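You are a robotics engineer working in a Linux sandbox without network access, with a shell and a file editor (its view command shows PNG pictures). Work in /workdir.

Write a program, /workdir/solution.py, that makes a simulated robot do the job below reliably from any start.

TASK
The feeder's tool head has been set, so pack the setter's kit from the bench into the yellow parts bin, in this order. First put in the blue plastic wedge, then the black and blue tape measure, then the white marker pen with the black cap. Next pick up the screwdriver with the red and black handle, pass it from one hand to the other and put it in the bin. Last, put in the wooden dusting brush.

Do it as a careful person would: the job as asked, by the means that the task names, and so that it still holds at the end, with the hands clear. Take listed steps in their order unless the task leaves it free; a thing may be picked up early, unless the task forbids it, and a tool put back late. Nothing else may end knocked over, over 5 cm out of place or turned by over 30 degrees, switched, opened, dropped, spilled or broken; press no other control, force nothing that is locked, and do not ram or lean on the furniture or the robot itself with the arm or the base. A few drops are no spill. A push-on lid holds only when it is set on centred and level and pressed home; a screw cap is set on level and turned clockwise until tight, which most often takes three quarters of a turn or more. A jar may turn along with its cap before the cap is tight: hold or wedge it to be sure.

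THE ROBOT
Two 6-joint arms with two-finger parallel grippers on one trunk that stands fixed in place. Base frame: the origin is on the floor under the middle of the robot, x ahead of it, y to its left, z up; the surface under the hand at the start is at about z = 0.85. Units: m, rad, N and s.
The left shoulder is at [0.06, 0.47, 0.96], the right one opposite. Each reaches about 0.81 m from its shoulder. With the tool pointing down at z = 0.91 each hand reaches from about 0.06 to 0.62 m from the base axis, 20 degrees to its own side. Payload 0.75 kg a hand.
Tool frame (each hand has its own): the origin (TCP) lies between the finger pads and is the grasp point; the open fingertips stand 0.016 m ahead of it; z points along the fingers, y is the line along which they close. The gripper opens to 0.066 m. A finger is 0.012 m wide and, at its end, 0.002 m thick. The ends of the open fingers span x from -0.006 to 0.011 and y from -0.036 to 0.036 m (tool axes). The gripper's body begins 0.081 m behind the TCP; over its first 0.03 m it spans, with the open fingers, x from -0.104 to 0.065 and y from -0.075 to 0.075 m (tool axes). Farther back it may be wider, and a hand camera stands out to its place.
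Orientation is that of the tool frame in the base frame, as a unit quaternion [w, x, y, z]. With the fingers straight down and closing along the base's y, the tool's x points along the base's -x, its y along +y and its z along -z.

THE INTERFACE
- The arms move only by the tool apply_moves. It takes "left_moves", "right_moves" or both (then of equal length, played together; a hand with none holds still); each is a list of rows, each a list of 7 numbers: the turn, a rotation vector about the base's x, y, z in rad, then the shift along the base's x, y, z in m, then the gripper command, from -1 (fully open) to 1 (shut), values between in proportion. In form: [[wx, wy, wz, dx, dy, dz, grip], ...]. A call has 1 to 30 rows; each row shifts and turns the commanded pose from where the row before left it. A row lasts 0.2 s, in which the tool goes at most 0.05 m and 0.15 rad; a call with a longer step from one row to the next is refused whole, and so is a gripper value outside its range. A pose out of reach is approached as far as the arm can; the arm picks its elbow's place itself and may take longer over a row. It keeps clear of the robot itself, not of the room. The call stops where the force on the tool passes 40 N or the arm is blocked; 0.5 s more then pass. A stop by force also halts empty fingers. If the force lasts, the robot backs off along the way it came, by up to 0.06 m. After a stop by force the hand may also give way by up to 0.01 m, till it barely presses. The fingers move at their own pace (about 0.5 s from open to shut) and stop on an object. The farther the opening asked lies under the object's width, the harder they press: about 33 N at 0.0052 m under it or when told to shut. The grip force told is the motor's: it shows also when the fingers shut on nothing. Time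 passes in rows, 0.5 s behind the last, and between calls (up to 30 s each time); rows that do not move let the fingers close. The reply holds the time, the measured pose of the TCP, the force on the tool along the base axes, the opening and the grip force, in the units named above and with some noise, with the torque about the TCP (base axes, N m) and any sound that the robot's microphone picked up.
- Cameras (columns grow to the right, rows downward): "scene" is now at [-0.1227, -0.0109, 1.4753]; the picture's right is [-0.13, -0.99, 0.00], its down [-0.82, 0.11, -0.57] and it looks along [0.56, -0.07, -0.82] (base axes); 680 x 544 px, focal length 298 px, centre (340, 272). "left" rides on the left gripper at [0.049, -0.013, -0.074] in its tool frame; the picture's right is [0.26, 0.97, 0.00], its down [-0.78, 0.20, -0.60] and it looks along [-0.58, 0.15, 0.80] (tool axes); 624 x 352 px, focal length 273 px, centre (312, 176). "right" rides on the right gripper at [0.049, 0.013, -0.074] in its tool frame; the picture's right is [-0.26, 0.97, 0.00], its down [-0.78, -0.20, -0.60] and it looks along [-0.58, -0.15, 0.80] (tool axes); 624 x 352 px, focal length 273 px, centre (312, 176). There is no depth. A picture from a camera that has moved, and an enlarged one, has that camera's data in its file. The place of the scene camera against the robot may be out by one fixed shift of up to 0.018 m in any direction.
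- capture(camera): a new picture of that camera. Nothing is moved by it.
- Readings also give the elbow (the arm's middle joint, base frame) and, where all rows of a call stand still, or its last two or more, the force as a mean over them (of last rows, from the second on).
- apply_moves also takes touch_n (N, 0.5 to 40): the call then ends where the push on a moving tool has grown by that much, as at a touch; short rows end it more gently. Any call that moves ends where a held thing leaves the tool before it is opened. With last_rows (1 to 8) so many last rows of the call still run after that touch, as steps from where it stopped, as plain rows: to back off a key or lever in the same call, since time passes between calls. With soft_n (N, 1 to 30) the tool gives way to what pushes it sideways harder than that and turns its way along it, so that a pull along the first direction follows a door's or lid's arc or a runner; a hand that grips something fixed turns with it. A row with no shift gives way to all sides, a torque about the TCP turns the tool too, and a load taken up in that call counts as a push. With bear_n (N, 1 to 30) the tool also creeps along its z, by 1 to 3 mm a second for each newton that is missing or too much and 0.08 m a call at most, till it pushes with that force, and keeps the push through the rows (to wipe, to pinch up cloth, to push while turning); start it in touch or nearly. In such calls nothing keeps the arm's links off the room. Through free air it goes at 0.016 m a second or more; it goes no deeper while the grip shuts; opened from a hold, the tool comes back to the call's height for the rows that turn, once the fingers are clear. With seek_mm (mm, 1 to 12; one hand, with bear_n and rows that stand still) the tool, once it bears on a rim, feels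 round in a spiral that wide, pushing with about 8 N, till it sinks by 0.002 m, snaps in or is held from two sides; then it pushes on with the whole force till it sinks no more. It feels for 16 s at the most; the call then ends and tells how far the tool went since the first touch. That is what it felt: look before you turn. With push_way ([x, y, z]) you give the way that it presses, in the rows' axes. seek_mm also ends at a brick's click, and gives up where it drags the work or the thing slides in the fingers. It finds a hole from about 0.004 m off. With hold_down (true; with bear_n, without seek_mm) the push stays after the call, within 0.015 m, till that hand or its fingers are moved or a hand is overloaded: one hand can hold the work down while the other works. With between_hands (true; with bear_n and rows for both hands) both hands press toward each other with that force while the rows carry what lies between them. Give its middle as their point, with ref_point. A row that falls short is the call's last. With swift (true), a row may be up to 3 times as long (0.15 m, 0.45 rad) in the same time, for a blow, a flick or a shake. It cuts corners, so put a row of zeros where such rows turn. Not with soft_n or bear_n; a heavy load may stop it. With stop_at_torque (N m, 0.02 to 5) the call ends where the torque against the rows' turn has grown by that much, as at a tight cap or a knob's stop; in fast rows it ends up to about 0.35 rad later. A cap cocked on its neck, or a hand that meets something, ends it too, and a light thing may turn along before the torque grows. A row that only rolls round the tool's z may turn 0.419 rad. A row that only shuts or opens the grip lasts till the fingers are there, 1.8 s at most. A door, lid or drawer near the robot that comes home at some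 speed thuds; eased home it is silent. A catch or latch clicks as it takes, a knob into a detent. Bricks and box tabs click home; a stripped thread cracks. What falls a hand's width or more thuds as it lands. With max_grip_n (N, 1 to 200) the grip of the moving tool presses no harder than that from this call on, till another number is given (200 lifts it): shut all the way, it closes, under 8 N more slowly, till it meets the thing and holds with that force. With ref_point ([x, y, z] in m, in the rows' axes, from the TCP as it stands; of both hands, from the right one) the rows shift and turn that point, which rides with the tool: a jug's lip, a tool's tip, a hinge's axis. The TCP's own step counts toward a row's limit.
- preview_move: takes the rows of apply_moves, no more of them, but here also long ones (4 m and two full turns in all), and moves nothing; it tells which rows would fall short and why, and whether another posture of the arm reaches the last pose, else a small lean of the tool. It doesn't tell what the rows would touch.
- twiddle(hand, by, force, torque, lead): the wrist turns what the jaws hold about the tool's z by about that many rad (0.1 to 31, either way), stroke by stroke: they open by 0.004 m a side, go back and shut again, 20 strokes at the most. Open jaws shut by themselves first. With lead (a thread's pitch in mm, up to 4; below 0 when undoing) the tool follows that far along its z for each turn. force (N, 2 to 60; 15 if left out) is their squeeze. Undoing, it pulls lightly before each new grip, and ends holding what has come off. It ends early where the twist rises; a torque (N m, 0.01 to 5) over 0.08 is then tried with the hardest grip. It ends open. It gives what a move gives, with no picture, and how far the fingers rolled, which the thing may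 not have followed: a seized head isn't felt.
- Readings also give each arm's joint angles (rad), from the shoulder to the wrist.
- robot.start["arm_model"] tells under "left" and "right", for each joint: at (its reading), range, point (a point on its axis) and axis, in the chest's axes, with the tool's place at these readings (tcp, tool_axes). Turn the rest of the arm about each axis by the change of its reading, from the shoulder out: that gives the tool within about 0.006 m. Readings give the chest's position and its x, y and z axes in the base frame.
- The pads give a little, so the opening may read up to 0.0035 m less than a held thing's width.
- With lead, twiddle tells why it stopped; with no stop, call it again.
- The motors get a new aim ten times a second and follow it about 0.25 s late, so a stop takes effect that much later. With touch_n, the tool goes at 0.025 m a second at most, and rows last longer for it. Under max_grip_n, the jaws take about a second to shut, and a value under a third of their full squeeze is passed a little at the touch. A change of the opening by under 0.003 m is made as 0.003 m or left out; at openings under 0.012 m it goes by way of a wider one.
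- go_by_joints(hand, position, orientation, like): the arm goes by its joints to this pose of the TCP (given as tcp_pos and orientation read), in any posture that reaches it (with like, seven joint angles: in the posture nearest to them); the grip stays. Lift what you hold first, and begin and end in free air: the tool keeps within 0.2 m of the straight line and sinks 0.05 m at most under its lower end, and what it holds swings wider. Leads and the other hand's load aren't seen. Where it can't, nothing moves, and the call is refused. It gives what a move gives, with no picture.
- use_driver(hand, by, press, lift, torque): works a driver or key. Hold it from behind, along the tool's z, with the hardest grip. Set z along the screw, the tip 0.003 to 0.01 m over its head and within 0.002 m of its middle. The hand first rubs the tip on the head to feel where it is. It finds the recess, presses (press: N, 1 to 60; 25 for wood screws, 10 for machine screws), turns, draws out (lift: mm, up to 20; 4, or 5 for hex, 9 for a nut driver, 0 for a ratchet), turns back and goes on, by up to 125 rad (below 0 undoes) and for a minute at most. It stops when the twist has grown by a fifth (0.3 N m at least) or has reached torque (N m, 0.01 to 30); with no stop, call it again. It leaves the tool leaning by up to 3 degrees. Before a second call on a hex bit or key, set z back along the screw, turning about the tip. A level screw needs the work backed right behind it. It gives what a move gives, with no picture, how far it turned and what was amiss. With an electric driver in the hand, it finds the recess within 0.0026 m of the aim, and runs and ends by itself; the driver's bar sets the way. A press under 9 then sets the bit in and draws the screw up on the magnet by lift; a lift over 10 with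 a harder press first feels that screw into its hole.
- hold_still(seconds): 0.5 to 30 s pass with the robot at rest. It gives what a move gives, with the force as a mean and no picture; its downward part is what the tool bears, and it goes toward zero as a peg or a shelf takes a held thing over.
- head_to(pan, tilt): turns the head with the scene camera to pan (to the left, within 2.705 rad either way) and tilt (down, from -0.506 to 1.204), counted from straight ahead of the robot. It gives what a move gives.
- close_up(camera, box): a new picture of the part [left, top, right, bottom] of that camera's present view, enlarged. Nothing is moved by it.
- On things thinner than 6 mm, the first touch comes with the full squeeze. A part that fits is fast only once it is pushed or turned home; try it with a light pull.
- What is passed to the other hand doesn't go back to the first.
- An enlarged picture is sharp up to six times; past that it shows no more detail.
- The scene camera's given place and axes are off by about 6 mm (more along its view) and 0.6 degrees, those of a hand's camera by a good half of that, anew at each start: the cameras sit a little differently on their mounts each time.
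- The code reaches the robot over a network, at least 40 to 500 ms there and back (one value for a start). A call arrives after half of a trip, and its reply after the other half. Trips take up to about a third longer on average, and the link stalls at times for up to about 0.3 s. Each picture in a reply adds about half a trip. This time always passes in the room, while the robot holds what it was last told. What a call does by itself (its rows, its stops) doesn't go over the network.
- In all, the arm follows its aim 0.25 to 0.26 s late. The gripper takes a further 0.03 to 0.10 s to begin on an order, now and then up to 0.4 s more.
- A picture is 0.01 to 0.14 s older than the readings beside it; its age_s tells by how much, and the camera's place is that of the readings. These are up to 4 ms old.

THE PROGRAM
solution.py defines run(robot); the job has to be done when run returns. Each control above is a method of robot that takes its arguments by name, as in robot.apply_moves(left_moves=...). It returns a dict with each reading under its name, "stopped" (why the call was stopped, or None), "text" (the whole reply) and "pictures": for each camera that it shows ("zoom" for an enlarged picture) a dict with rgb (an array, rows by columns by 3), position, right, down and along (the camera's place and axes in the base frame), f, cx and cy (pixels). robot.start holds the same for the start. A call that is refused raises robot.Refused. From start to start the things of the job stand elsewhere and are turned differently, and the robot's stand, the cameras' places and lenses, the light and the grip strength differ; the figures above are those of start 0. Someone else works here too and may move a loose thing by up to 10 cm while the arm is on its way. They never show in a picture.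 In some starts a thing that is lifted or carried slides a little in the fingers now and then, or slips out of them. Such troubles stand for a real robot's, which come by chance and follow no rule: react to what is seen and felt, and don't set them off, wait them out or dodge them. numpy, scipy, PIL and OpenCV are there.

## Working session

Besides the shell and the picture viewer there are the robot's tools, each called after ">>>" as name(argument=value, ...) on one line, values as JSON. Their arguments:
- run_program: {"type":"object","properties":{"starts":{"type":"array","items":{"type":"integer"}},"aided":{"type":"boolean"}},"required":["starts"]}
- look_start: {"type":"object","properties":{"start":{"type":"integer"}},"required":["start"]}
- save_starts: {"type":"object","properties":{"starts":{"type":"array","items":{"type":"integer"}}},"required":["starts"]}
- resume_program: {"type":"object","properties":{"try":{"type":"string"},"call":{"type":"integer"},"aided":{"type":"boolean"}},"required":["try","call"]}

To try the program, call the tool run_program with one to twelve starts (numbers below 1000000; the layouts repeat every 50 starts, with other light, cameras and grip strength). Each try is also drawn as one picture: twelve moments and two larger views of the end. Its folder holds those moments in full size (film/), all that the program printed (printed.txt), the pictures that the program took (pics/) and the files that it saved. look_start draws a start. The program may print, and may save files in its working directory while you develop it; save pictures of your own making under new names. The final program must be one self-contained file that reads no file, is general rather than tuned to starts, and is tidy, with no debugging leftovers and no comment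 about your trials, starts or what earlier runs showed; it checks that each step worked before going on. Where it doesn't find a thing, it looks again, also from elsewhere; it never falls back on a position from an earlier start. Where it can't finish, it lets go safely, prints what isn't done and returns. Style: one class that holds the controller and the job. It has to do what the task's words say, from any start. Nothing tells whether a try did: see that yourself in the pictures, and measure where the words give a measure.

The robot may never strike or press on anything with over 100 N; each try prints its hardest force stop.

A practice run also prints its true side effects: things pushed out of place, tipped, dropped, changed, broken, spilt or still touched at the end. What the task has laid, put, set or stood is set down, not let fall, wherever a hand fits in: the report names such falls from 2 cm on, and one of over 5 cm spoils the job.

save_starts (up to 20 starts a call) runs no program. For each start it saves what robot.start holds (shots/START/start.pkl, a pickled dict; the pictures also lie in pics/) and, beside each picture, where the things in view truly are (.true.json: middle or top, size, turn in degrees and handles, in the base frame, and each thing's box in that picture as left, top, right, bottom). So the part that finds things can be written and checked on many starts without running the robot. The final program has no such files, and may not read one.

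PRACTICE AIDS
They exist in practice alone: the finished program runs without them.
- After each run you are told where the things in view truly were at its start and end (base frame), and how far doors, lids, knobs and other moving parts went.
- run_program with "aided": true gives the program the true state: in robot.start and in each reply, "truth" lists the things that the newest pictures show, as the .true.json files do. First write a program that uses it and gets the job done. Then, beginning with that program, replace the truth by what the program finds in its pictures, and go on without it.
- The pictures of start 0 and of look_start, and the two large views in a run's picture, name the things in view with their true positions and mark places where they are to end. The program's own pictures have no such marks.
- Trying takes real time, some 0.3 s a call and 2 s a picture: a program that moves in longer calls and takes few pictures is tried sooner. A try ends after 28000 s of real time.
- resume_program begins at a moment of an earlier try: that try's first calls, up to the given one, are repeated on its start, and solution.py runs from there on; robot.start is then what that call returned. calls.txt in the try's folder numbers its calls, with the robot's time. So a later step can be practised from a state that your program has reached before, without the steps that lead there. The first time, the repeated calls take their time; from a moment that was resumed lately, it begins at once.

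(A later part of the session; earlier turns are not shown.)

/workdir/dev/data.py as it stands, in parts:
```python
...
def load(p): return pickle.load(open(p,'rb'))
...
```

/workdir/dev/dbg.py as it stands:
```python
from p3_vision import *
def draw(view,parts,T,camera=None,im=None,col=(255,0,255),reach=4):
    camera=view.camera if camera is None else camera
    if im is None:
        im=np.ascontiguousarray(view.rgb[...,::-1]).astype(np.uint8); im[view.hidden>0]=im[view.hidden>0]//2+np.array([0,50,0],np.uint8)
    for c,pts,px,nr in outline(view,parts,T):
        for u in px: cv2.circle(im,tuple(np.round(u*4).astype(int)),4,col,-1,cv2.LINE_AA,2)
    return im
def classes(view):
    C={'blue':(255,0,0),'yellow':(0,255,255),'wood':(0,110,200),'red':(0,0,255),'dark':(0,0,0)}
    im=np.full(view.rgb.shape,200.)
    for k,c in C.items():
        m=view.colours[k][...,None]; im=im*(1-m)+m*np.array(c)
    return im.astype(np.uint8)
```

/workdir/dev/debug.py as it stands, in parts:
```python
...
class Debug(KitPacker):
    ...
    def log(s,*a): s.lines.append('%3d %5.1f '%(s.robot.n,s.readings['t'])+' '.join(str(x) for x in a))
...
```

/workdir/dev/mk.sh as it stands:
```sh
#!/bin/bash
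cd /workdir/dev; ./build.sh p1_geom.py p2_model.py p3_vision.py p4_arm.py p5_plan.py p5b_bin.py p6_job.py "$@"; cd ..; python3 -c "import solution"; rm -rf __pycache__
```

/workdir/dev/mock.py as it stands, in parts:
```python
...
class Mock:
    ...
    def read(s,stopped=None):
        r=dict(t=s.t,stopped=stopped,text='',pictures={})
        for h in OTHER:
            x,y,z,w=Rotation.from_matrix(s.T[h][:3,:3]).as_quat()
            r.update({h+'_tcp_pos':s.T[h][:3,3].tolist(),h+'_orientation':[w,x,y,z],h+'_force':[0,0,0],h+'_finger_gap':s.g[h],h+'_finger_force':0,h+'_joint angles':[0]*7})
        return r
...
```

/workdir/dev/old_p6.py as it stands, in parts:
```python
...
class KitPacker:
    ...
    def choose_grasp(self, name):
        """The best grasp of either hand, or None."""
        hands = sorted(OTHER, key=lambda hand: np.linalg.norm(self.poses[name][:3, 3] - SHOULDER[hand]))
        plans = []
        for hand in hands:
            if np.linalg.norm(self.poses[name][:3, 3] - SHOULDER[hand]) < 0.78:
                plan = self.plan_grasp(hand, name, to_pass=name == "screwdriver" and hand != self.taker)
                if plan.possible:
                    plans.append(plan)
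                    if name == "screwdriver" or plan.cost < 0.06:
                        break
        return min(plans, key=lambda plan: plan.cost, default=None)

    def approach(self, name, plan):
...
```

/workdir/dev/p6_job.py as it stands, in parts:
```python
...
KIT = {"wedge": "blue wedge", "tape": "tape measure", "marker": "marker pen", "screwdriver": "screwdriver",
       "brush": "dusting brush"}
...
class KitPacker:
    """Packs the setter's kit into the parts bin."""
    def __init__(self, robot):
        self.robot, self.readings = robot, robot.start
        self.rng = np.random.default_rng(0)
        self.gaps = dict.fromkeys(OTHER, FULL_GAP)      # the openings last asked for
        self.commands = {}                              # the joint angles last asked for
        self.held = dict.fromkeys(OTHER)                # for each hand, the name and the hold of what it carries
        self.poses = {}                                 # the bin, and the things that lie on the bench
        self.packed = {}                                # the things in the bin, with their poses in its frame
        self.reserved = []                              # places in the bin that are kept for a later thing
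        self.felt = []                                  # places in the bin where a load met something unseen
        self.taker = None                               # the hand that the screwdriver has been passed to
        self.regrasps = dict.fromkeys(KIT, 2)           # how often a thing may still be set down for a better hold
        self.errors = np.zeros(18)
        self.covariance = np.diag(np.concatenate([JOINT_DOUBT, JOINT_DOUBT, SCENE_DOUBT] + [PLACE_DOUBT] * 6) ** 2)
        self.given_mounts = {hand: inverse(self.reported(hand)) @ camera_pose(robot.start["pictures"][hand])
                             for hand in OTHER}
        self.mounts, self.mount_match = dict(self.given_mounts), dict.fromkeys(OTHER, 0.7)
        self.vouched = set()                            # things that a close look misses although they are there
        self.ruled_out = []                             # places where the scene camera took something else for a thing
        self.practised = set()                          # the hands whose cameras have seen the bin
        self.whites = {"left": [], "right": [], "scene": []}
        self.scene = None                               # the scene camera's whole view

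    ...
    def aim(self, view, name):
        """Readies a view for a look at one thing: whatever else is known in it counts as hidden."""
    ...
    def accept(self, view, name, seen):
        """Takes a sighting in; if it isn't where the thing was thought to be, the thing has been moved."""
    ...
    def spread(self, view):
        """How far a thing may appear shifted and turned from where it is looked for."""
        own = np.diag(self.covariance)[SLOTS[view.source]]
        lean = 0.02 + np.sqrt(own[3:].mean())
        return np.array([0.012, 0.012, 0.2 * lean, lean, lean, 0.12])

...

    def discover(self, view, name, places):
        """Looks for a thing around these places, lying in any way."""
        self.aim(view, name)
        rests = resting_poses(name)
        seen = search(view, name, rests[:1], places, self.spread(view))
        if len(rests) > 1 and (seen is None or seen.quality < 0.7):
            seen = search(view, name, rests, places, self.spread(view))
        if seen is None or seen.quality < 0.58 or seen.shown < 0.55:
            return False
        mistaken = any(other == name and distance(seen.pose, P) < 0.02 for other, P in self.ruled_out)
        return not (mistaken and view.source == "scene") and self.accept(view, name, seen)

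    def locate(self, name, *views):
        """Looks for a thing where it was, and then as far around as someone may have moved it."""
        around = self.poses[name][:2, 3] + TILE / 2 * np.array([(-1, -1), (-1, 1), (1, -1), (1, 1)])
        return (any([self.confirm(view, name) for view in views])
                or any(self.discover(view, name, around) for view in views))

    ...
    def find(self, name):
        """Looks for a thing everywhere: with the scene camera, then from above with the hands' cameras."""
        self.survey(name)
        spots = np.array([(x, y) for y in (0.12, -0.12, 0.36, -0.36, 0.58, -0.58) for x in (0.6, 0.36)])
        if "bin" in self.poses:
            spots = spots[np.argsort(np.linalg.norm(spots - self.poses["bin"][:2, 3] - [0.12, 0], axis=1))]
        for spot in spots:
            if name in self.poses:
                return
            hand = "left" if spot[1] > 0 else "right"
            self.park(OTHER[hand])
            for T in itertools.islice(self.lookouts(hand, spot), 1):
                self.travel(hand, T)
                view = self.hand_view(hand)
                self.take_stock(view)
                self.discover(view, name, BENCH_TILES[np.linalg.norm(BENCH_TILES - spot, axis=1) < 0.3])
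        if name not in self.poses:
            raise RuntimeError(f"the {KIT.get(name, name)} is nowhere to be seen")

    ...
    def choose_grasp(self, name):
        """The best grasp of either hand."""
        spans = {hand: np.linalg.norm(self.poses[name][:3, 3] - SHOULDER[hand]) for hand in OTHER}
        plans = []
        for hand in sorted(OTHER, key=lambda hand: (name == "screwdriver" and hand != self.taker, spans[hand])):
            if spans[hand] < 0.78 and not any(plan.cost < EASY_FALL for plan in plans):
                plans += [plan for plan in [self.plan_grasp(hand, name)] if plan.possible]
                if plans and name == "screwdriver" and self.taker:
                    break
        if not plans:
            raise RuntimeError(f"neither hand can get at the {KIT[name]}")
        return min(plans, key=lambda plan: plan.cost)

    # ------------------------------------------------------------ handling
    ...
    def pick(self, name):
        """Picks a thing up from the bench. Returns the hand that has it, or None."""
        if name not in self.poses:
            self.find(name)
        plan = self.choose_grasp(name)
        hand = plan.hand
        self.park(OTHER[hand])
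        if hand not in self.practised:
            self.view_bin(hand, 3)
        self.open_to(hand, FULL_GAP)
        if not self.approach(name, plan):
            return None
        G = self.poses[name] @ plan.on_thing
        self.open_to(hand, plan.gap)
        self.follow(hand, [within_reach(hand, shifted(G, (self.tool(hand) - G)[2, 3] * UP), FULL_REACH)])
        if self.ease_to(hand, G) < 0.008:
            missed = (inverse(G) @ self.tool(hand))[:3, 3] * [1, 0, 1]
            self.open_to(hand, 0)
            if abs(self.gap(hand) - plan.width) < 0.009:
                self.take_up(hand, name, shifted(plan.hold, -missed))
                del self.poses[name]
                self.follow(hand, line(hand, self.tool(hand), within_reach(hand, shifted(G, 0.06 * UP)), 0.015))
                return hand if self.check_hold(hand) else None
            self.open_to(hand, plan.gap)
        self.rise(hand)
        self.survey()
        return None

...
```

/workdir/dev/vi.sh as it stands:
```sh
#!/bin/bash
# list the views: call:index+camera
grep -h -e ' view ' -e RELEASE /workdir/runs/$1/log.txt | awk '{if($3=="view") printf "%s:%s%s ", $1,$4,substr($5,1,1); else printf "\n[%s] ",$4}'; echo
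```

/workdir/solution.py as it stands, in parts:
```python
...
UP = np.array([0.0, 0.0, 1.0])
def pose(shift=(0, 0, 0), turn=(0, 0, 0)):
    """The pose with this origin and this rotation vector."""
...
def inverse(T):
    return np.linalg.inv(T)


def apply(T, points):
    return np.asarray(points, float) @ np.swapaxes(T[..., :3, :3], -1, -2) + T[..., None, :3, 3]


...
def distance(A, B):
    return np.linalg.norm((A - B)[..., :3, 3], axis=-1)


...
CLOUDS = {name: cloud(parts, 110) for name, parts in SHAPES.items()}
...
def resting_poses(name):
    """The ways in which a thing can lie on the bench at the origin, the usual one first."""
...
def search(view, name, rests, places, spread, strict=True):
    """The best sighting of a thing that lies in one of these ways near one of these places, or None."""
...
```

View /workdir/tmp/a.png

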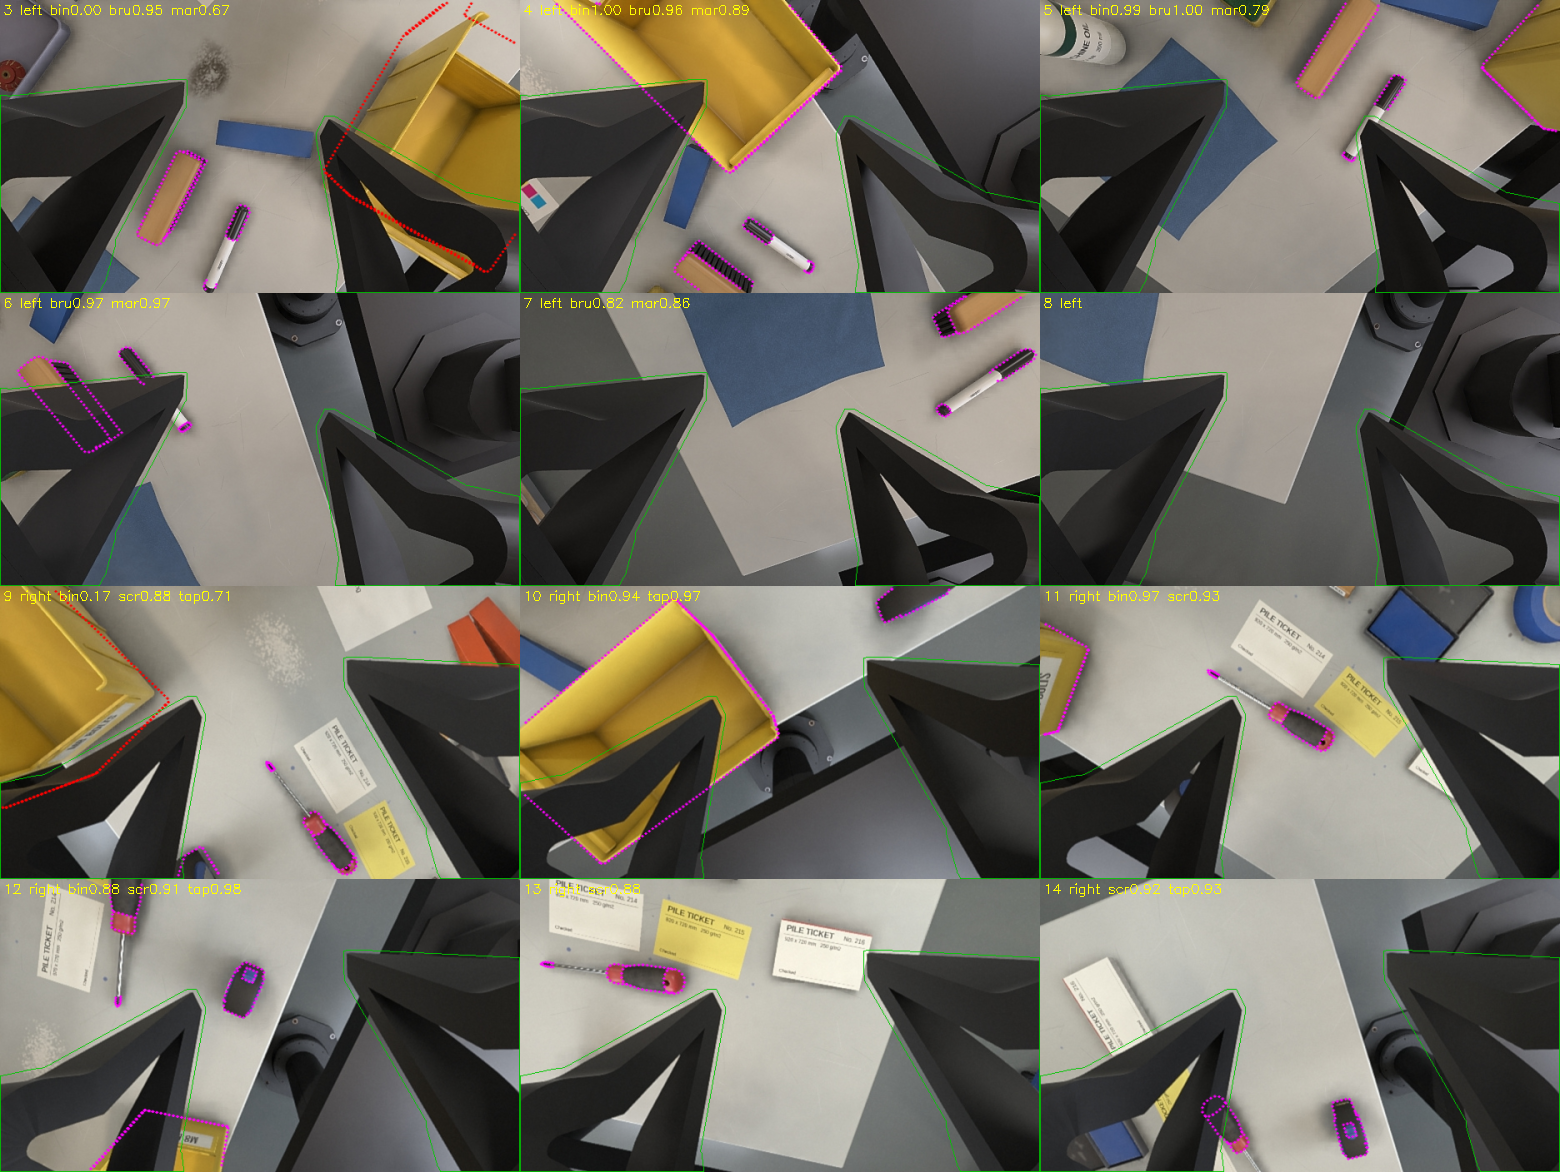

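```bash
cd /workdir/dev; python3 - <<'E'
import re
s=open('p6_job.py').read()
old=s[s.index('    def discover(self'):s.index('    def locate(self')]
new='''    def discover(self, view, name, places):
        """Looks for a thing around these places, lying in any way. The plain wedge has look-alikes to be wary of."""
        self.aim(view, name)
        rests, least = resting_poses(name), 0.78 if name == "wedge" else 0.58
        seen = search(view, name, rests[:1], places, self.spread(view))
        if len(rests) > 1 and (seen is None or seen.quality < max(least, 0.7)):
            seen = search(view, name, rests, places, self.spread(view))
        if seen is None or seen.shown < 0.55 or seen.quality < (0.9 if self.doubted(name, seen.pose) else least):
            return False
        return self.accept(view, name, seen)

    def doubted(self, name, P):
        return any(other == name and distance(P, place) < 0.025 for other, place in self.ruled_out)

'''
s=s.replace(old,new)
s=s.replace('''        self.ruled_out = []                             # places where the scene camera took something else for a thing
''','''        self.ruled_out = []                             # places where something else was taken for a thing
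''')
s=s.replace('''        """The best grasp of either hand."""''','''        """The best grasp of either hand, or None."""''')
s=s.replace('''        if not plans:
            raise RuntimeError(f"neither hand can get at the {KIT[name]}")
        return min(plans, key=lambda plan: plan.cost)
''','''        return min(plans, key=lambda plan: plan.cost, default=None)
''')
s=s.replace('''        plan = self.choose_grasp(name)
        hand = plan.hand
''','''        plan = self.choose_grasp(name)
        if plan is None:
            if self.doubted(name, self.poses[name]):
                raise RuntimeError(f"neither hand can get at the {KIT[name]}")
            self.ruled_out.append((name, self.poses.pop(name)))
            return None
        hand = plan.hand
''')
s=s.replace('is nowhere to be seen"','is nowhere to be seen within reach"')
open('p6_job.py','w').write(s)
E
./mk.sh debug.py; cp ../solution.py ../tmp/sol_031.py
cat > t_near.py <<'E'
import sys
from p6_job import *
from multiprocessing import Pool
def job(k):
    rng=np.random.default_rng(k); s=KitPacker.__new__(KitPacker); s.rng=rng; s.packed={}; s.felt=[]; s.reserved=[]; s.taker=None
    B=pose([rng.uniform(.36,.52),rng.uniform(-.1,.08),0],rng.uniform(-3.14,3.14)*UP)@resting_poses('bin')[0]
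    name=list(KIT)[k%5]; want=rng.uniform(0,.05)
    while 1:
        P=pose([rng.uniform(.3,.62),rng.uniform(-.3,.3),0],rng.uniform(-3.14,3.14)*UP)@resting_poses(name)[0]
        q=np.abs(apply(inverse(B)@P,CLOUDS[name])[:,:2])-[.0746,.1169]
        g=(np.linalg.norm(np.maximum(q,0),axis=1)+np.minimum(q.max(1),0)).min()
        if abs(g-want)<.002: break
    s.poses={'bin':B,name:P}
    p=s.choose_grasp(name)
    return name,round(g*1000),p is not None,k
if __name__=='__main__':
    R=Pool(2).map(job,range(int(sys.argv[1])))
    for n in KIT: print(n,' '.join('%d%s'%(g,'' if ok else '!(%d)'%k) for m,g,ok,k in sorted(R) if m==n))
E
(OMP_NUM_THREADS=1 OPENBLAS_NUM_THREADS=1 timeout 560 python3 t_near.py 100)
```

```text
wedge 2 3 4 9!(10) 10 12 14!(5) 18!(95) 19 19 23!(85) 26 29 30 36 42 46 48 49 51
tape 2 6!(21) 13!(51) 16 16 18 18 20!(86) 23 25!(96) 30!(71) 32 32 33 36 36 36 37 41 46
marker 0 5 5 6 8 13!(7) 13 15 15 16 17 18!(57) 18 19 24 33 35 35 50 50
screwdriver 2 5 5 10!(58) 14!(33) 14 16 16 22 25 28 30 31 34!(88) 36 39 41 44 46 48
brush 1!(94) 1 2!(19) 2 5!(4) 15!(29) 16 18 20 27 31 31 32 35 37 39 41 45 47 49
```

```bash
cd /workdir/dev; cat > t_gap.py <<'E'
import sys,glob,pickle
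from p6_job import *
def P(t,n): return pose([*t['centre'][:2],0],np.radians(t['yaw'])*UP)@resting_poses(n)[0]
def gap(T,n):
    q=np.abs(apply(inverse(P(T['bin'],'bin'))@P(T[n],n),CLOUDS[n])[:,:2])-[.0746,.1169]
    return round(1000*(np.linalg.norm(np.maximum(q,0),axis=1)+np.minimum(q.max(1),0)).min())
first=[]
for d in [x for a in sys.argv[1:] for x in sorted(glob.glob('/workdir/runs/%s_start*'%a))]:
    try: V=pickle.load(open(d+'/log.pkl','rb'))
    except Exception: continue
    T0=V[min(3,len(V)-1)]['truth']
    if 'bin' not in T0: continue
    first+=[gap(T0,n) for n in KIT if n in T0]; last={n:np.array(T0[n]['centre']) for n in T0}; out=[]
    for r in V:
        T=r['truth']; held=[h[0] for h in r['held'].values()]
        for n in T:
            c=np.array(T[n]['centre'])
            if n in last and n not in held and n not in r['packed'] and np.linalg.norm(c-last[n])>.02 and c[2]<(.92 if n=='bin' else .89):
                out.append('%s %d%s gap %s'%(n,1000*np.linalg.norm(c-last[n]),'' if n in r['poses'] else '*',[gap(T,m) for m in ([n] if n!='bin' else [m for m in KIT if m in T and m not in r['packed'] and m not in held])]))
            if n not in held: last[n]=c
            else: last.pop(n,None)
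    if out: print(d[-11:],*out,sep=' | ')
print(sorted(first)[:30])
E
python3 t_gap.py 01[0-9] 021 029 2>&1 | cut -c1-200
```

```text
/011_start1 | bin 27 gap [306]
Traceback (most recent call last):
  File "/workdir/dev/t_gap.py", line 11, in <module>
    T0=V[min(3,len(V)-1)]['truth']
       ~~~~~~~~~~~~~~~~~~^^^^^^^^^
KeyError: 'truth'
```

>>> run_program(starts=[22,28,29,30,31,32,33,34], aided=true)

```text
start 22: the program ran to its end; ended at 561 s after 338 calls; force stops 0; side effects: pile wedge was let fall 2 cm into its place; picture: runs/031_start22/film.png
truly, at the start (base frame, m): pile wedge middle [0.551, 0.147, 0.861], turned -149.0 degrees; parts bin middle [0.38, 0.027, 0.912], turned 7.0 degrees; tape measure middle [0.375, -0.325, 0.883], turned -93.0 degrees; marker pen middle [0.49, 0.309, 0.859], turned -74.0 degrees; cross screwdriver middle [0.555, -0.336, 0.865], turned 97.0 degrees; dusting brush middle [0.6, 0.29, 0.873], turned -78.0 degrees
truly, at the end (base frame, m): pile wedge middle [0.386, 0.052, 0.865], turned -83.0 degrees; parts bin middle [0.38, 0.027, 0.912], turned 7.0 degrees; tape measure middle [0.415, -0.05, 0.887], turned 8.0 degrees; marker pen middle [0.379, 0.098, 0.87], turned -25.0 degrees; cross screwdriver middle [0.33, 0.026, 0.874], turned -94.0 degrees; dusting brush middle [0.383, 0.021, 0.897], turned 65.0 degrees
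packed 5 pick 5 lost 0 setdown 0 stop: 0 cpu 76

start 28: the program ran to its end; ended at 455 s after 317 calls; force stops 0; side effects: none; picture: runs/031_start28/film.png
truly, at the start (base frame, m): pile wedge middle [0.502, 0.44, 0.861], turned -4.0 degrees; parts bin middle [0.399, 0.082, 0.912], turned -88.0 degrees; tape measure middle [0.365, -0.319, 0.883], turned 92.0 degrees; marker pen middle [0.406, 0.245, 0.859], turned 80.0 degrees; cross screwdriver middle [0.493, -0.192, 0.865], turned 99.0 degrees; dusting brush middle [0.676, 0.241, 0.873], turned -11.0 degrees; pile ticket middle [0.58, -0.4, 0.85], its own corners [[0.545, -0.335, 0.85], [0.539, -0.461, 0.85], [0.615, -0.465, 0.85], [0.621, -0.339, 0.851]], 100% lying open; ticket pad middle [0.6, -0.57, 0.855], turned -86.0 degrees
truly, at the end (base frame, m): pile wedge middle [0.36, 0.069, 0.865], turned 8.0 degrees; parts bin middle [0.4, 0.079, 0.912], turned -87.0 degrees; tape measure middle [0.452, 0.1, 0.882], turned 105.0 degrees; marker pen middle [0.321, 0.069, 0.869], turned -63.0 degrees; cross screwdriver middle [0.388, 0.059, 0.881], turned -18.0 degrees; dusting brush middle [0.44, 0.046, 0.899], turned -4.0 degrees
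packed 5 pick 5 lost 0 setdown 0 stop: 0 cpu 61

start 29: the program ran to its end; ended at 471 s after 312 calls; force stops 0; side effects: none; picture: runs/031_start29/film.png
truly, at the start (base frame, m): pile wedge middle [0.438, 0.274, 0.861], turned 9.0 degrees; parts bin middle [0.402, 0.083, 0.912], turned 48.0 degrees; tape measure middle [0.335, -0.228, 0.883], turned 170.0 degrees; marker pen middle [0.435, 0.44, 0.859], turned 101.0 degrees; cross screwdriver middle [0.465, -0.281, 0.865], turned 85.0 degrees; dusting brush middle [0.553, 0.381, 0.873], turned 11.0 degrees; pile ticket middle [0.58, -0.4, 0.85], its own corners [[0.545, -0.335, 0.85], [0.539, -0.461, 0.85], [0.615, -0.465, 0.85], [0.621, -0.339, 0.851]], 100% lying open; ticket pad middle [0.6, -0.57, 0.855], turned -86.0 degrees
truly, at the end (base frame, m): pile wedge middle [0.42, 0.056, 0.865], turned 141.0 degrees; parts bin middle [0.401, 0.083, 0.912], turned 48.0 degrees; tape measure middle [0.371, 0.135, 0.887], turned 46.0 degrees; marker pen middle [0.45, 0.029, 0.871], turned -162.0 degrees; cross screwdriver middle [0.393, 0.05, 0.877], turned 161.0 degrees; dusting brush middle [0.399, 0.085, 0.897], turned 14.0 degrees
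truly, parts that move: spray bottle trigger turns from 0 (shut) to 20 (open) degrees: -0 at the start, -0 to -0 on the way, -0 at the end
packed 5 pick 6 lost 0 setdown 0 stop: 0 cpu 68

start 30: the program ran to its end; ended at 480 s after 311 calls; force stops 0; side effects: pile wedge was let fall 2 cm into its place; picture: runs/031_start30/film.png
truly, at the start (base frame, m): pile wedge middle [0.423, 0.275, 0.861], turned 7.0 degrees; parts bin middle [0.458, 0.086, 0.912], turned -155.0 degrees; tape measure middle [0.46, -0.1, 0.883], turned -16.0 degrees; marker pen middle [0.362, 0.399, 0.859], turned 78.0 degrees; cross screwdriver middle [0.498, -0.304, 0.865], turned 59.0 degrees; dusting brush middle [0.718, 0.446, 0.873], turned 9.0 degrees
truly, at the end (base frame, m): pile wedge middle [0.453, 0.107, 0.865], turned 115.0 degrees; parts bin middle [0.459, 0.085, 0.912], turned -155.0 degrees; tape measure middle [0.491, 0.047, 0.89], turned -154.0 degrees; marker pen middle [0.468, 0.07, 0.871], turned 34.0 degrees; cross screwdriver middle [0.444, 0.066, 0.877], turned -80.0 degrees; dusting brush middle [0.397, 0.095, 0.888], turned 115.0 degrees
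packed 5 pick 5 lost 0 setdown 0 stop: 0 cpu 65

start 31: the program ran to its end; ended at 448 s after 300 calls; force stops 1, the hardest at 40 N; side effects: marker pen was let fall 2 cm into its place; picture: runs/031_start31/film.png
truly, at the start (base frame, m): pile wedge middle [0.471, 0.193, 0.861], turned -179.0 degrees; parts bin middle [0.527, -0.006, 0.912], turned -66.0 degrees; tape measure middle [0.319, -0.18, 0.883], turned -63.0 degrees; marker pen middle [0.326, 0.31, 0.859], turned 95.0 degrees; cross screwdriver middle [0.511, -0.241, 0.865], turned -85.0 degrees; dusting brush middle [0.55, 0.321, 0.873], turned 35.0 degrees
truly, at the end (base frame, m): pile wedge middle [0.486, -0.036, 0.865], turned 62.0 degrees; parts bin middle [0.522, -0.008, 0.912], turned -66.0 degrees; tape measure middle [0.553, 0.04, 0.882], turned -65.0 degrees; cross screwdriver middle [0.335, -0.079, 0.865], turned 140.0 degrees; dusting brush middle [0.55, 0.321, 0.873], turned 35.0 degrees
Stopped: the screwdriver can't be passed to the other hand. Not packed: screwdriver, dusting brush
packed 3 pick 5 lost 0 setdown 2 stop: 1 cpu 69

start 32: the program ran to its end; ended at 723 s after 466 calls; force stops 0; side effects: pile wedge was let fall 3 cm into its place; marker pen was let fall 3 cm into its place; picture: runs/031_start32/film.png
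truly, at the start (base frame, m): pile wedge middle [0.452, 0.36, 0.861], turned 156.0 degrees; parts bin middle [0.603, -0.039, 0.912], turned 19.0 degrees; tape measure middle [0.481, -0.293, 0.883], turned -122.0 degrees; marker pen middle [0.472, 0.212, 0.859], turned 111.0 degrees; cross screwdriver middle [0.55, -0.3, 0.865], turned -90.0 degrees; dusting brush middle [0.649, 0.221, 0.873], turned 98.0 degrees
truly, at the end (base frame, m): pile wedge middle [0.615, -0.079, 0.875], turned 19.0 degrees; parts bin middle [0.602, -0.039, 0.912], turned 19.0 degrees; tape measure middle [0.648, -0.113, 0.887], turned -163.0 degrees; marker pen middle [0.601, -0.035, 0.862], turned -171.0 degrees; cross screwdriver middle [0.59, -0.062, 0.878], turned -105.0 degrees; dusting brush middle [0.574, -0.001, 0.916], turned -32.0 degrees
packed 5 pick 11 lost 0 setdown 4 stop: 0 cpu 114

start 33: the program ran to its end; ended at 573 s after 316 calls; force stops 0; side effects: none; picture: runs/031_start33/film.png
truly, at the start (base frame, m): pile wedge middle [0.431, 0.29, 0.861], turned 1.0 degrees; parts bin middle [0.337, 0.02, 0.912], turned -37.0 degrees; tape measure middle [0.468, -0.196, 0.883], turned -43.0 degrees; marker pen middle [0.331, 0.406, 0.859], turned 60.0 degrees; cross screwdriver middle [0.391, -0.422, 0.865], turned -116.0 degrees; dusting brush middle [0.542, 0.288, 0.873], turned -89.0 degrees
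truly, at the end (base frame, m): pile wedge middle [0.326, -0.014, 0.865], turned 52.0 degrees; parts bin middle [0.336, 0.022, 0.912], turned -37.0 degrees; tape measure middle [0.417, 0.078, 0.887], turned 142.0 degrees; marker pen middle [0.289, -0.046, 0.869], turned 161.0 degrees; cross screwdriver middle [0.32, 0.037, 0.873], turned 64.0 degrees; dusting brush middle [0.364, 0.061, 0.896], turned 96.0 degrees; pile ticket middle [0.53, -0.45, 0.85], its own corners [[0.495, -0.385, 0.85], [0.489, -0.512, 0.85], [0.565, -0.516, 0.85], [0.571, -0.389, 0.851]], 100% lying open; wiping cloth middle [0.567, 0.548, 0.851], its own corners [[0.461, 0.668, 0.851], [0.464, 0.431, 0.851], [0.665, 0.431, 0.851], [0.662, 0.668, 0.851]], 100% lying open
packed 5 pick 6 lost 0 setdown 0 stop: 0 cpu 62

start 34: the program ran to its end; ended at 501 s after 300 calls; force stops 2, the hardest at 40 N; side effects: pile wedge was let fall 2 cm into its place; picture: runs/031_start34/film.png
truly, at the start (base frame, m): pile wedge middle [0.445, 0.32, 0.861], turned -90.0 degrees; parts bin middle [0.394, 0.133, 0.912], turned 83.0 degrees; tape measure middle [0.313, -0.185, 0.883], turned 140.0 degrees; marker pen middle [0.277, 0.372, 0.859], turned 127.0 degrees; cross screwdriver middle [0.442, -0.207, 0.865], turned 90.0 degrees; dusting brush middle [0.524, 0.387, 0.873], turned 79.0 degrees; pile ticket middle [0.53, -0.4, 0.85], its own corners [[0.495, -0.335, 0.85], [0.489, -0.461, 0.85], [0.565, -0.465, 0.85], [0.571, -0.339, 0.851]], 100% lying open; ticket pad middle [0.55, -0.57, 0.855], turned -86.0 degrees; sponge middle [0.63, 0.35, 0.866]; pile ticket middle [0.53, -0.25, 0.85], its own corners [[0.49, -0.188, 0.85], [0.494, -0.315, 0.85], [0.57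, -0.312, 0.851], [0.566, -0.185, 0.85]], 100% lying open
truly, at the end (base frame, m): pile wedge middle [0.43, 0.147, 0.865], turned 177.0 degrees; parts bin middle [0.395, 0.132, 0.912], turned 83.0 degrees; tape measure middle [0.327, 0.111, 0.887], turned 44.0 degrees; marker pen middle [0.468, 0.115, 0.869], turned -126.0 degrees; cross screwdriver middle [0.403, 0.161, 0.882], turned 147.0 degrees; dusting brush middle [0.39, 0.122, 0.897], turned -49.0 degrees; pile ticket middle [0.53, -0.4, 0.85], its own corners [[0.495, -0.335, 0.85], [0.489, -0.461, 0.85], [0.565, -0.465, 0.85], [0.571, -0.339, 0.851]], 100% lying open; ticket pad middle [0.55, -0.57, 0.855], turned -86.0 degrees
packed 5 pick 5 lost 0 setdown 0 stop: 2 cpu 61
```

```bash
cd /workdir; grep -A400 'PICK screwdriver' runs/031_start31/log.txt | grep -v 'fuse\|view ' | cut -c1-150 | head -120
```

```text
215 324.9 PICK screwdriver
215 324.9 PLAN hold left screwdriver c40 fall 29 at -58
215 324.9 PLAN grasp right screwdriver c42 True [-15] [ 0. -0.] [] []
221 337.0   discover screwdriver True
222 339.0 grip right 57 -> 56.7 0.0
224 340.8       stage z 900 [ 0  1 -3] [ 0.2 -0.   0.1] F [0.7, 0.8, 4.8] lag -4 d 537
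225 341.5       stage z 887 [ 0  1 -4] [0.1 0.3 0.2] F [1.8, 1.9, 5.4] lag -4 d 533
226 342.3       stage z 882 [ 0  1 -3] [0.1 0.1 0.1] F [20.5, 10.8, -1.9] lag -25 d 531
227 343.1       stage z 878 [1 1 0] [ 0.3 -0.3  0. ] F [15.3, 8.4, -1.7] lag -22 d 530
228 343.8       stage z 873 [ 0  2 -2] [0.2 0.1 0.1] F [2.1, 1.9, 5.2] lag -2 d 529
229 344.6       stage z 875 [-1  0 -4] [-0.   0.4 -0.1] F [18.9, 10.8, -3.3] lag -26 d 528
230 345.4       stage z 876 [2 1 0] [ 0.1 -0.1  0.2] F [0.4, -0.1, -6.9] lag -28 d 530
231 346.1       stage z 874 [ 1  1 -3] [ 0.2 -0.   0.1] F [20.8, 10.8, -2.6] lag -25 d 528
231 346.1 ease right [ 0  0 -2] [ 0.2 -0.   0.1] F [20.8, 10.8, -2.6]
233 348.7 grip right 0 -> 25.8 24.3
235 349.6 hold screwdriver q0.70 moved [0 0 1] [-0.  -2.2  0.2] gap 25.8 ERR [3 5 2] yaw 0 slope -1/0
236 351.1 PLAN hold left screwdriver c40 fall 28 at -60
236 351.1 PLAN pass c7 [ 0.362 -0.17   0.921] [  9.5  -0.8  66.4 250.4] giver at -15 taker at -60
239 359.0 hold screwdriver q0.69 moved [0 0 0] [-0.   0.5 -0. ] gap 25.8 ERR [-1  1  1] yaw 3 slope 1/66
249 372.7       stage z 934 [  2   1 -20] [-0.4  0.5 -0.8] F [-6.9, 22.1, 1.2] lag -30 d 549
250 373.5       stage z 915 [ 0 -3 -6] [-1.8  0.5 -1. ] F [5.7, -22.8, -3.3] lag -49 d 544
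250 373.5 ease left [-12  12  -8] [-4.1  1.2 -2.6] F [5.7, -22.8, -3.3]
250 373.5 offer q0.89 [ 2 -2 -6] [-0.  -0.6  0.7]
253 382.2 PLAN hold left screwdriver c40 fall 25 at -70
253 382.2 PLAN pass c7 [ 0.368 -0.163  0.92 ] [ -6.7   0.   63.1 262.6] giver at -15 taker at -70
256 386.0 hold screwdriver q0.55 moved [0 0 1] [  0.  -13.1   0.1] gap 25.3 ERR [-3  1  2] yaw -0 slope 6/67
256 386.0 PLAN hold left screwdriver c42 fall 25 at -75
256 386.0 PLAN pass c7 [ 0.371 -0.152  0.92 ] [-13.4   0.   56.8 273.4] giver at -17 taker at -75
261 391.4 hold screwdriver q0.91 moved [0 0 1] [ 0.1 -1.4 -0.1] gap 25.3 ERR [-4  0  2] yaw -1 slope 1/60
271 405.4       stage z 944 [  0  -2 -14] [-0.9  1.1 -1.3] F [-1.4, 0.1, 5.2] lag -24 d 558
272 406.1       stage z 933 [  1   1 -20] [-0.4  1.4 -1. ] F [-10.5, 26.1, -2.1] lag -30 d 566
273 406.9       stage z 915 [ 0 -1 -8] [-1.1  0.8 -1.1] F [10.0, -24.5, -0.3] lag -50 d 561
273 406.9 ease left [ -3   8 -16] [-2.1  2.5 -2.5] F [10.0, -24.5, -0.3]
273 406.9 offer q0.52 [-2 -5  0] [0.1 0.9 2.1]
275 408.1    stop: stopped in row 4 (left hand): the force on the tool passed its limit at 40 N (the readings
278 418.0 PLAN hold left screwdriver c40 fall 25 at -71
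278 418.0 PLAN pass c7 [ 0.369 -0.155  0.92 ] [ -4.3   0.   60.1 261.6] giver at -18 taker at -71
283 422.6 hold screwdriver q0.37 moved [7 0 1] [ -0.1 -20.6   0.2] gap 25.1 ERR [-5  1  6] yaw 8 slope 7/78
284 422.6 PLAN SETDOWN right right [ 0.347 -0.092  0.869] c -2
287 432.3 hold screwdriver q0.70 moved [0 0 0] [-0.1 -1.8  0.1] gap 25.1 ERR [ 1 -1  7] yaw 1 slope -5/16
288 433.3       stage z 899 [-3  3 -9] [-0.8 -1.1 -2.4] F [-5.7, -14.8, 1.0] lag -9 d 508
289 434.1       stage z 885 [-3  8 -3] [ 0.2 -1.2 -1.9] F [5.1, 14.9, -1.8] lag -20 d 503
290 434.9       stage z 881 [-3  9 -1] [ 0.4 -1.3 -2. ] F [4.5, 13.5, -1.9] lag -19 d 501
291 435.6       stage z 876 [-4  8 -2] [ 0.5 -1.2 -1.6] F [4.4, 14.0, -2.8] lag -20 d 500
292 436.4       stage z 871 [-4  9  0] [ 1.  -1.3 -1.7] F [4.9, 10.9, -2.1] lag -18 d 498
293 437.2       stage z 871 [-4  9 -2] [ 0.5 -1.7 -1.4] F [5.8, 18.7, 0.4] lag -20 d 496
294 437.9       stage z 873 [-4 11 -3] [ 0.6 -1.6 -1.4] F [5.5, 20.3, -2.9] lag -20 d 494
295 438.7       stage z 874 [-5 11 -4] [ 0.6 -1.4 -1.2] F [6.5, 18.8, -2.0] lag -21 d 492
295 438.7 ease right [-1  2 -2] [ 0.6 -1.4 -1.2] F [6.5, 18.8, -2.0]
295 438.7 RELEASE screwdriver lowest -4 middle -6 balance -3
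296 440.1 grip right 45 -> 44.9 0.0
300 448.0 errors [ 0.8  0.5 -0.4 -0.   1.3  4.1  2.   0.2 -0.1 -4.2 -1.9 -3.3] [-11   0  -7] mount {'left': np.float64(1.0), 'right': np.float64(0.92)
```

```bash
cd /workdir; grep -B8 -A6 'stop:' runs/031_start34/log.txt | cut -c1-170; dev/vi.sh 031_start31; cd dev; python3 t_gap.py 021 029 031 2>&1 | cut -c1-200
```

```text
 76 134.4 grip left 65 -> 65.9 0.0
 78 136.7       stage z 929 [ 0  2 -8] [0.6 0.1 0. ] F [3.1, -9.6, 5.0] lag -9 d 582
 79 137.7       stage z 915 [0 0 0] [-0.1  0.  -0.2] F [0.8, -6.0, 7.1] lag -5 d 580
 80 138.9       stage z 911 [ 0  1 -1] [ 0.1 -0.1  0.1] F [-2.3, 12.3, 3.7] lag -9 d 580
 81 139.9       stage z 906 [-1  1 -6] [0.3 0.2 0.2] F [-1.7, 11.8, 1.8] lag -7 d 579
 82 141.0       stage z 902 [-1  0  0] [ 0.   0.  -0.2] F [-6.8, 26.5, 1.3] lag -12 d 579
 82 141.0 ease left [-1  0  0] [ 0.   0.  -0.2] F [-6.8, 26.5, 1.3]
 84 144.3 grip left 0 -> 31.5 33.1
 85 144.3    stop: stopped in row 3 (left hand): the force on the tool passed its limit at 40 N (the readings
 87 146.8 view 20 left
 87 146.8 hold tape q0.69 moved [ 2 -1 -1] [-0.2  5.3  0.1] gap 31.5 ERR [-1  3  0] yaw -1 slope 5/1
 87 146.8 PLAN place left c37 fall 24 [-30  67] [-39.2 -18.1   0.8] z 916 tilt 33.0
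 88 146.8    stop: stopped in row 4 (left hand): the force on the tool passed its limit at 40 N (the readings
 93 158.2 view 21 left
 93 158.2 hold tape q0.79 moved [ 0  0 -1] [ 0.1 -1.4 -0. ] gap 31.5 ERR [ 3  1 -4] yaw -1 slope 17/13
 94 158.2 view 22 scene
 94 158.2   fuse bin q0.82 sh0.84 chi0  err [1 3] -0.3
 94 158.2 PLAN place left c38 fall 24 [-30  65] [-40.6 -18.1   0.2] z 915 tilt 31.6
 97 162.7       stage z 1062 [ 0  1 -2] [ 0.5 -0.1  0. ] F [11.9, -9.9, 4.2] lag -14 d 527
6:0s 7:1s 8:2s 11:3l 14:4l 17:5l 20:6s 21:7l 23:8l 34:9l 35:10s 37:11l 
[wedge] 51:12r 54:13r 57:14r 60:15s 61:16r 63:17r 74:18r 76:19r 77:20s 96:21r 97:22s 
[wedge] 104:23r 107:24r 109:25s 112:26s 113:27r 115:28r 127:29r 129:30r 130:31s 151:32r 152:33s 
[tape] 160:34r 163:35r 165:36s 168:37s 169:38l 171:39l 182:40l 184:41l 185:42s 202:43l 203:44s 
[marker] 210:45l 213:46l 215:47s 218:48s 219:49r 221:50r 235:51r 238:52s 239:53r 245:54l 255:55s 256:56r 260:57s 261:58r 267:59l 282:60s 283:61r 284:62s 287:63r 
[screwdriver] 
021_start12 | wedge 67 gap [104] | wedge 26 gap [126]
021_start18 | marker 55 gap [188]
029_start24 | wedge 70 gap [310] | wedge 27 gap [337]
029_start25 | brush 57 gap [81]
029_start26 | brush 27* gap [152]
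031_start29 | marker 50 gap [215] | marker 22 gap [235]
[20, 24, 26, 29, 29, 30, 36, 36, 38, 38, 39, 44, 45, 47, 51, 55, 58, 59, 60, 60, 64, 66, 75, 76, 79, 81, 82, 83, 87, 89]
```

```bash
cd /workdir; ls runs/031_start31; sed -n '236,252p' runs/031_start31/calls.txt | cut -c1-330; grep -A22 '^236 ' runs/031_start31/log.txt | cut -c1-150; cd dev; python3 sv.py 031_start31 52,53,54,57,58,59 3 520 bg
```

```text
calls.txt
film
film.png
log.pkl
log.txt
pics
printed.txt
solution.py
236 351.1 s apply_moves
237 359.0 s apply_moves
238 359.0 s close_up
239 359.2 s capture
240 365.0 s apply_moves
241 366.2 s apply_moves
242 367.1 s apply_moves
243 368.1 s apply_moves
244 368.9 s apply_moves
245 368.9 s capture
246 370.0 s apply_moves
247 370.9 s apply_moves
248 371.7 s apply_moves
249 372.7 s apply_moves
250 373.5 s apply_moves
251 374.7 s apply_moves
252 376.0 s apply_moves
236 351.1 PLAN hold left screwdriver c40 fall 28 at -60
236 351.1 PLAN pass c7 [ 0.362 -0.17   0.921] [  9.5  -0.8  66.4 250.4] giver at -15 taker at -60
238 359.0 view 52 scene
238 359.0   fuse bin q0.91 sh1.00 chi5  err [6 3] 1.4
239 359.0 view 53 right
239 359.0 hold screwdriver q0.69 moved [0 0 0] [-0.   0.5 -0. ] gap 25.8 ERR [-1  1  1] yaw 3 slope 1/66
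245 368.9 view 54 left
249 372.7       stage z 934 [  2   1 -20] [-0.4  0.5 -0.8] F [-6.9, 22.1, 1.2] lag -30 d 549
250 373.5       stage z 915 [ 0 -3 -6] [-1.8  0.5 -1. ] F [5.7, -22.8, -3.3] lag -49 d 544
250 373.5 ease left [-12  12  -8] [-4.1  1.2 -2.6] F [5.7, -22.8, -3.3]
250 373.5 offer q0.89 [ 2 -2 -6] [-0.  -0.6  0.7]
253 382.2 PLAN hold left screwdriver c40 fall 25 at -70
253 382.2 PLAN pass c7 [ 0.368 -0.163  0.92 ] [ -6.7   0.   63.1 262.6] giver at -15 taker at -70
255 386.0 view 55 scene
255 386.0   fuse bin q0.91 sh1.00 chi4  err [6 3] 1.4
256 386.0 view 56 right
256 386.0 hold screwdriver q0.55 moved [0 0 1] [  0.  -13.1   0.1] gap 25.3 ERR [-3  1  2] yaw -0 slope 6/67
256 386.0 PLAN hold left screwdriver c42 fall 25 at -75
256 386.0 PLAN pass c7 [ 0.371 -0.152  0.92 ] [-13.4   0.   56.8 273.4] giver at -17 taker at -75
260 391.4 view 57 scene
260 391.4   fuse bin q0.92 sh1.00 chi4  err [6 3] 1.3
261 391.4 view 58 right
261 391.4 hold screwdriver q0.91 moved [0 0 1] [ 0.1 -1.4 -0.1] gap 25.3 ERR [-4  0  2] yaw -1 slope 1/60
267 401.6 view 59 left
```

View /workdir/tmp/a.png

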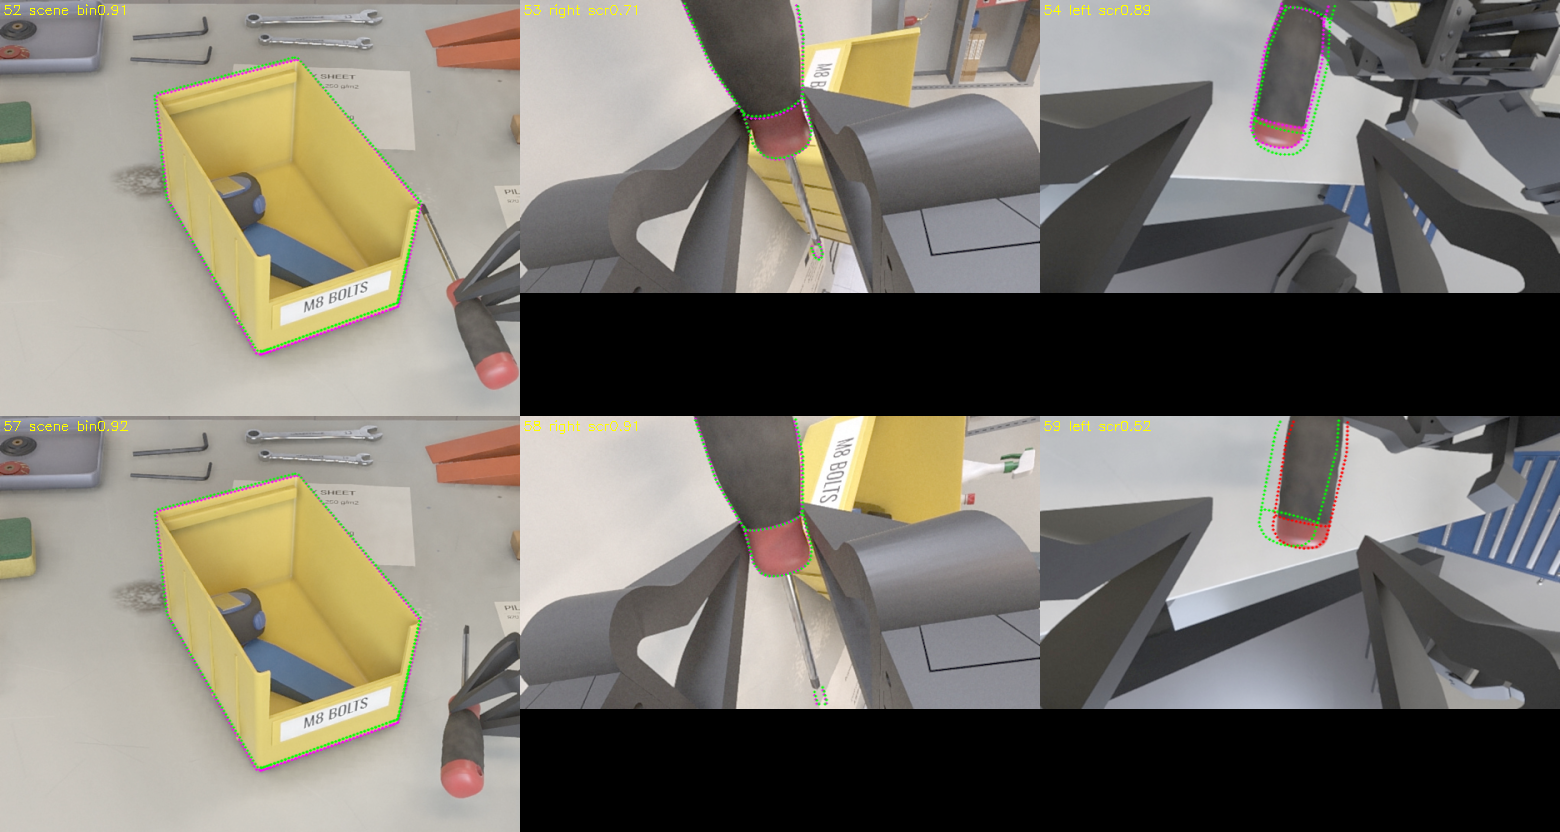

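```bash
cd /workdir; grep 'stage\|PICK\|RELEASE\|text\|TRAVEL\|ease' runs/031_start31/log.txt | sed -n '1,200p' | awk '$1>160 && $1<216' | cut -c1-130; grep -c . runs/031_start31/calls.txt; grep -v 'apply_moves\|capture\|close_up' runs/031_start31/calls.txt
```

```text
165 262.5 PICK marker
174 275.4       stage z 897 [0 0 1] [-0.2 -0.  -0.2] F [0.4, 0.2, 5.7] lag 1 d 366
175 276.2       stage z 883 [ 0 -1  1] [-0.1 -0.1  0. ] F [2.8, -2.8, 6.0] lag 1 d 360
176 276.9       stage z 879 [ 0 -1  0] [ 0.  -0.1  0.1] F [2.4, -2.9, 7.4] lag 0 d 359
177 277.7       stage z 874 [ 1 -1  1] [ 0.1 -0.1  0.1] F [1.6, -2.7, 7.1] lag 1 d 357
178 278.5       stage z 869 [ 0 -1  1] [-0.1 -0.  -0. ] F [3.1, -2.3, 6.5] lag 1 d 356
178 278.5 ease left [ 0 -1  1] [-0.1 -0.  -0. ] F [3.1, -2.3, 6.5]
187 289.1       stage z 1073 [ 0 -1 -4] [ 0.2  0.5 -0.1] F [-1.0, 1.1, 2.7] lag -5 d 573
188 289.9       stage z 1058 [ 0  1 -6] [0.8 0.6 0.2] F [-5.2, 7.6, -0.8] lag -5 d 573
189 290.6       stage z 1043 [ 0  0 -4] [ 0.3  0.4 -0.1] F [-16.3, 21.4, -7.5] lag -11 d 573
190 291.4       stage z 1028 [ 1  0 -2] [0.2 0.1 0.2] F [-16.4, 24.5, -8.2] lag -11 d 574
191 292.2       stage z 1013 [ 0  1 -7] [0.9 0.9 0.2] F [-3.8, 5.9, 0.7] lag -7 d 574
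192 292.9       stage z 999 [ 1 -1 -3] [0.2 0.2 0.1] F [-17.0, 25.9, -7.5] lag -12 d 575
193 293.7       stage z 984 [ 1 -1 -2] [0.3 0.3 0.2] F [-18.4, 26.5, -7.5] lag -11 d 577
194 294.5       stage z 969 [ 0  1 -3] [ 0.5  0.5 -0. ] F [-9.9, 15.7, -2.2] lag -9 d 579
195 295.2       stage z 954 [ 1  0 -1] [0.2 0.2 0. ] F [-19.7, 26.5, -6.4] lag -11 d 581
196 296.0       stage z 939 [ 0  0 -1] [ 0.2  0.1 -0. ] F [-18.8, 27.9, -6.1] lag -11 d 583
197 296.8       stage z 925 [ 0 -1 -2] [0.2 0.5 0. ] F [-19.5, 27.7, -5.8] lag -11 d 586
198 297.6       stage z 920 [ 0 -1  1] [-0.  -0.   0.2] F [23.2, -32.1, 2.2] lag -36 d 587
199 298.3       stage z 915 [ 1 -1 -2] [0.4 0.5 0.2] F [-20.3, 28.8, -5.4] lag -11 d 588
200 299.1       stage z 910 [ 1 -1  2] [-0.1 -0.1 -0.2] F [1.6, -3.8, -5.4] lag -35 d 589
201 300.0       stage z 908 [1 0 1] [0.1 0.  0.4] F [22.7, -31.6, 1.2] lag -36 d 588
201 300.0 ease left [1 0 0] [0.1 0.  0.4] F [22.7, -31.6, 1.2]
203 300.0 RELEASE marker lowest 1 middle 25 balance 25
215 324.9 PICK screwdriver
300
1 0.8 s go_by_joints
3 4.2 s go_by_joints
5 8.5 s head_to
276 410.2 s go_by_joints
```

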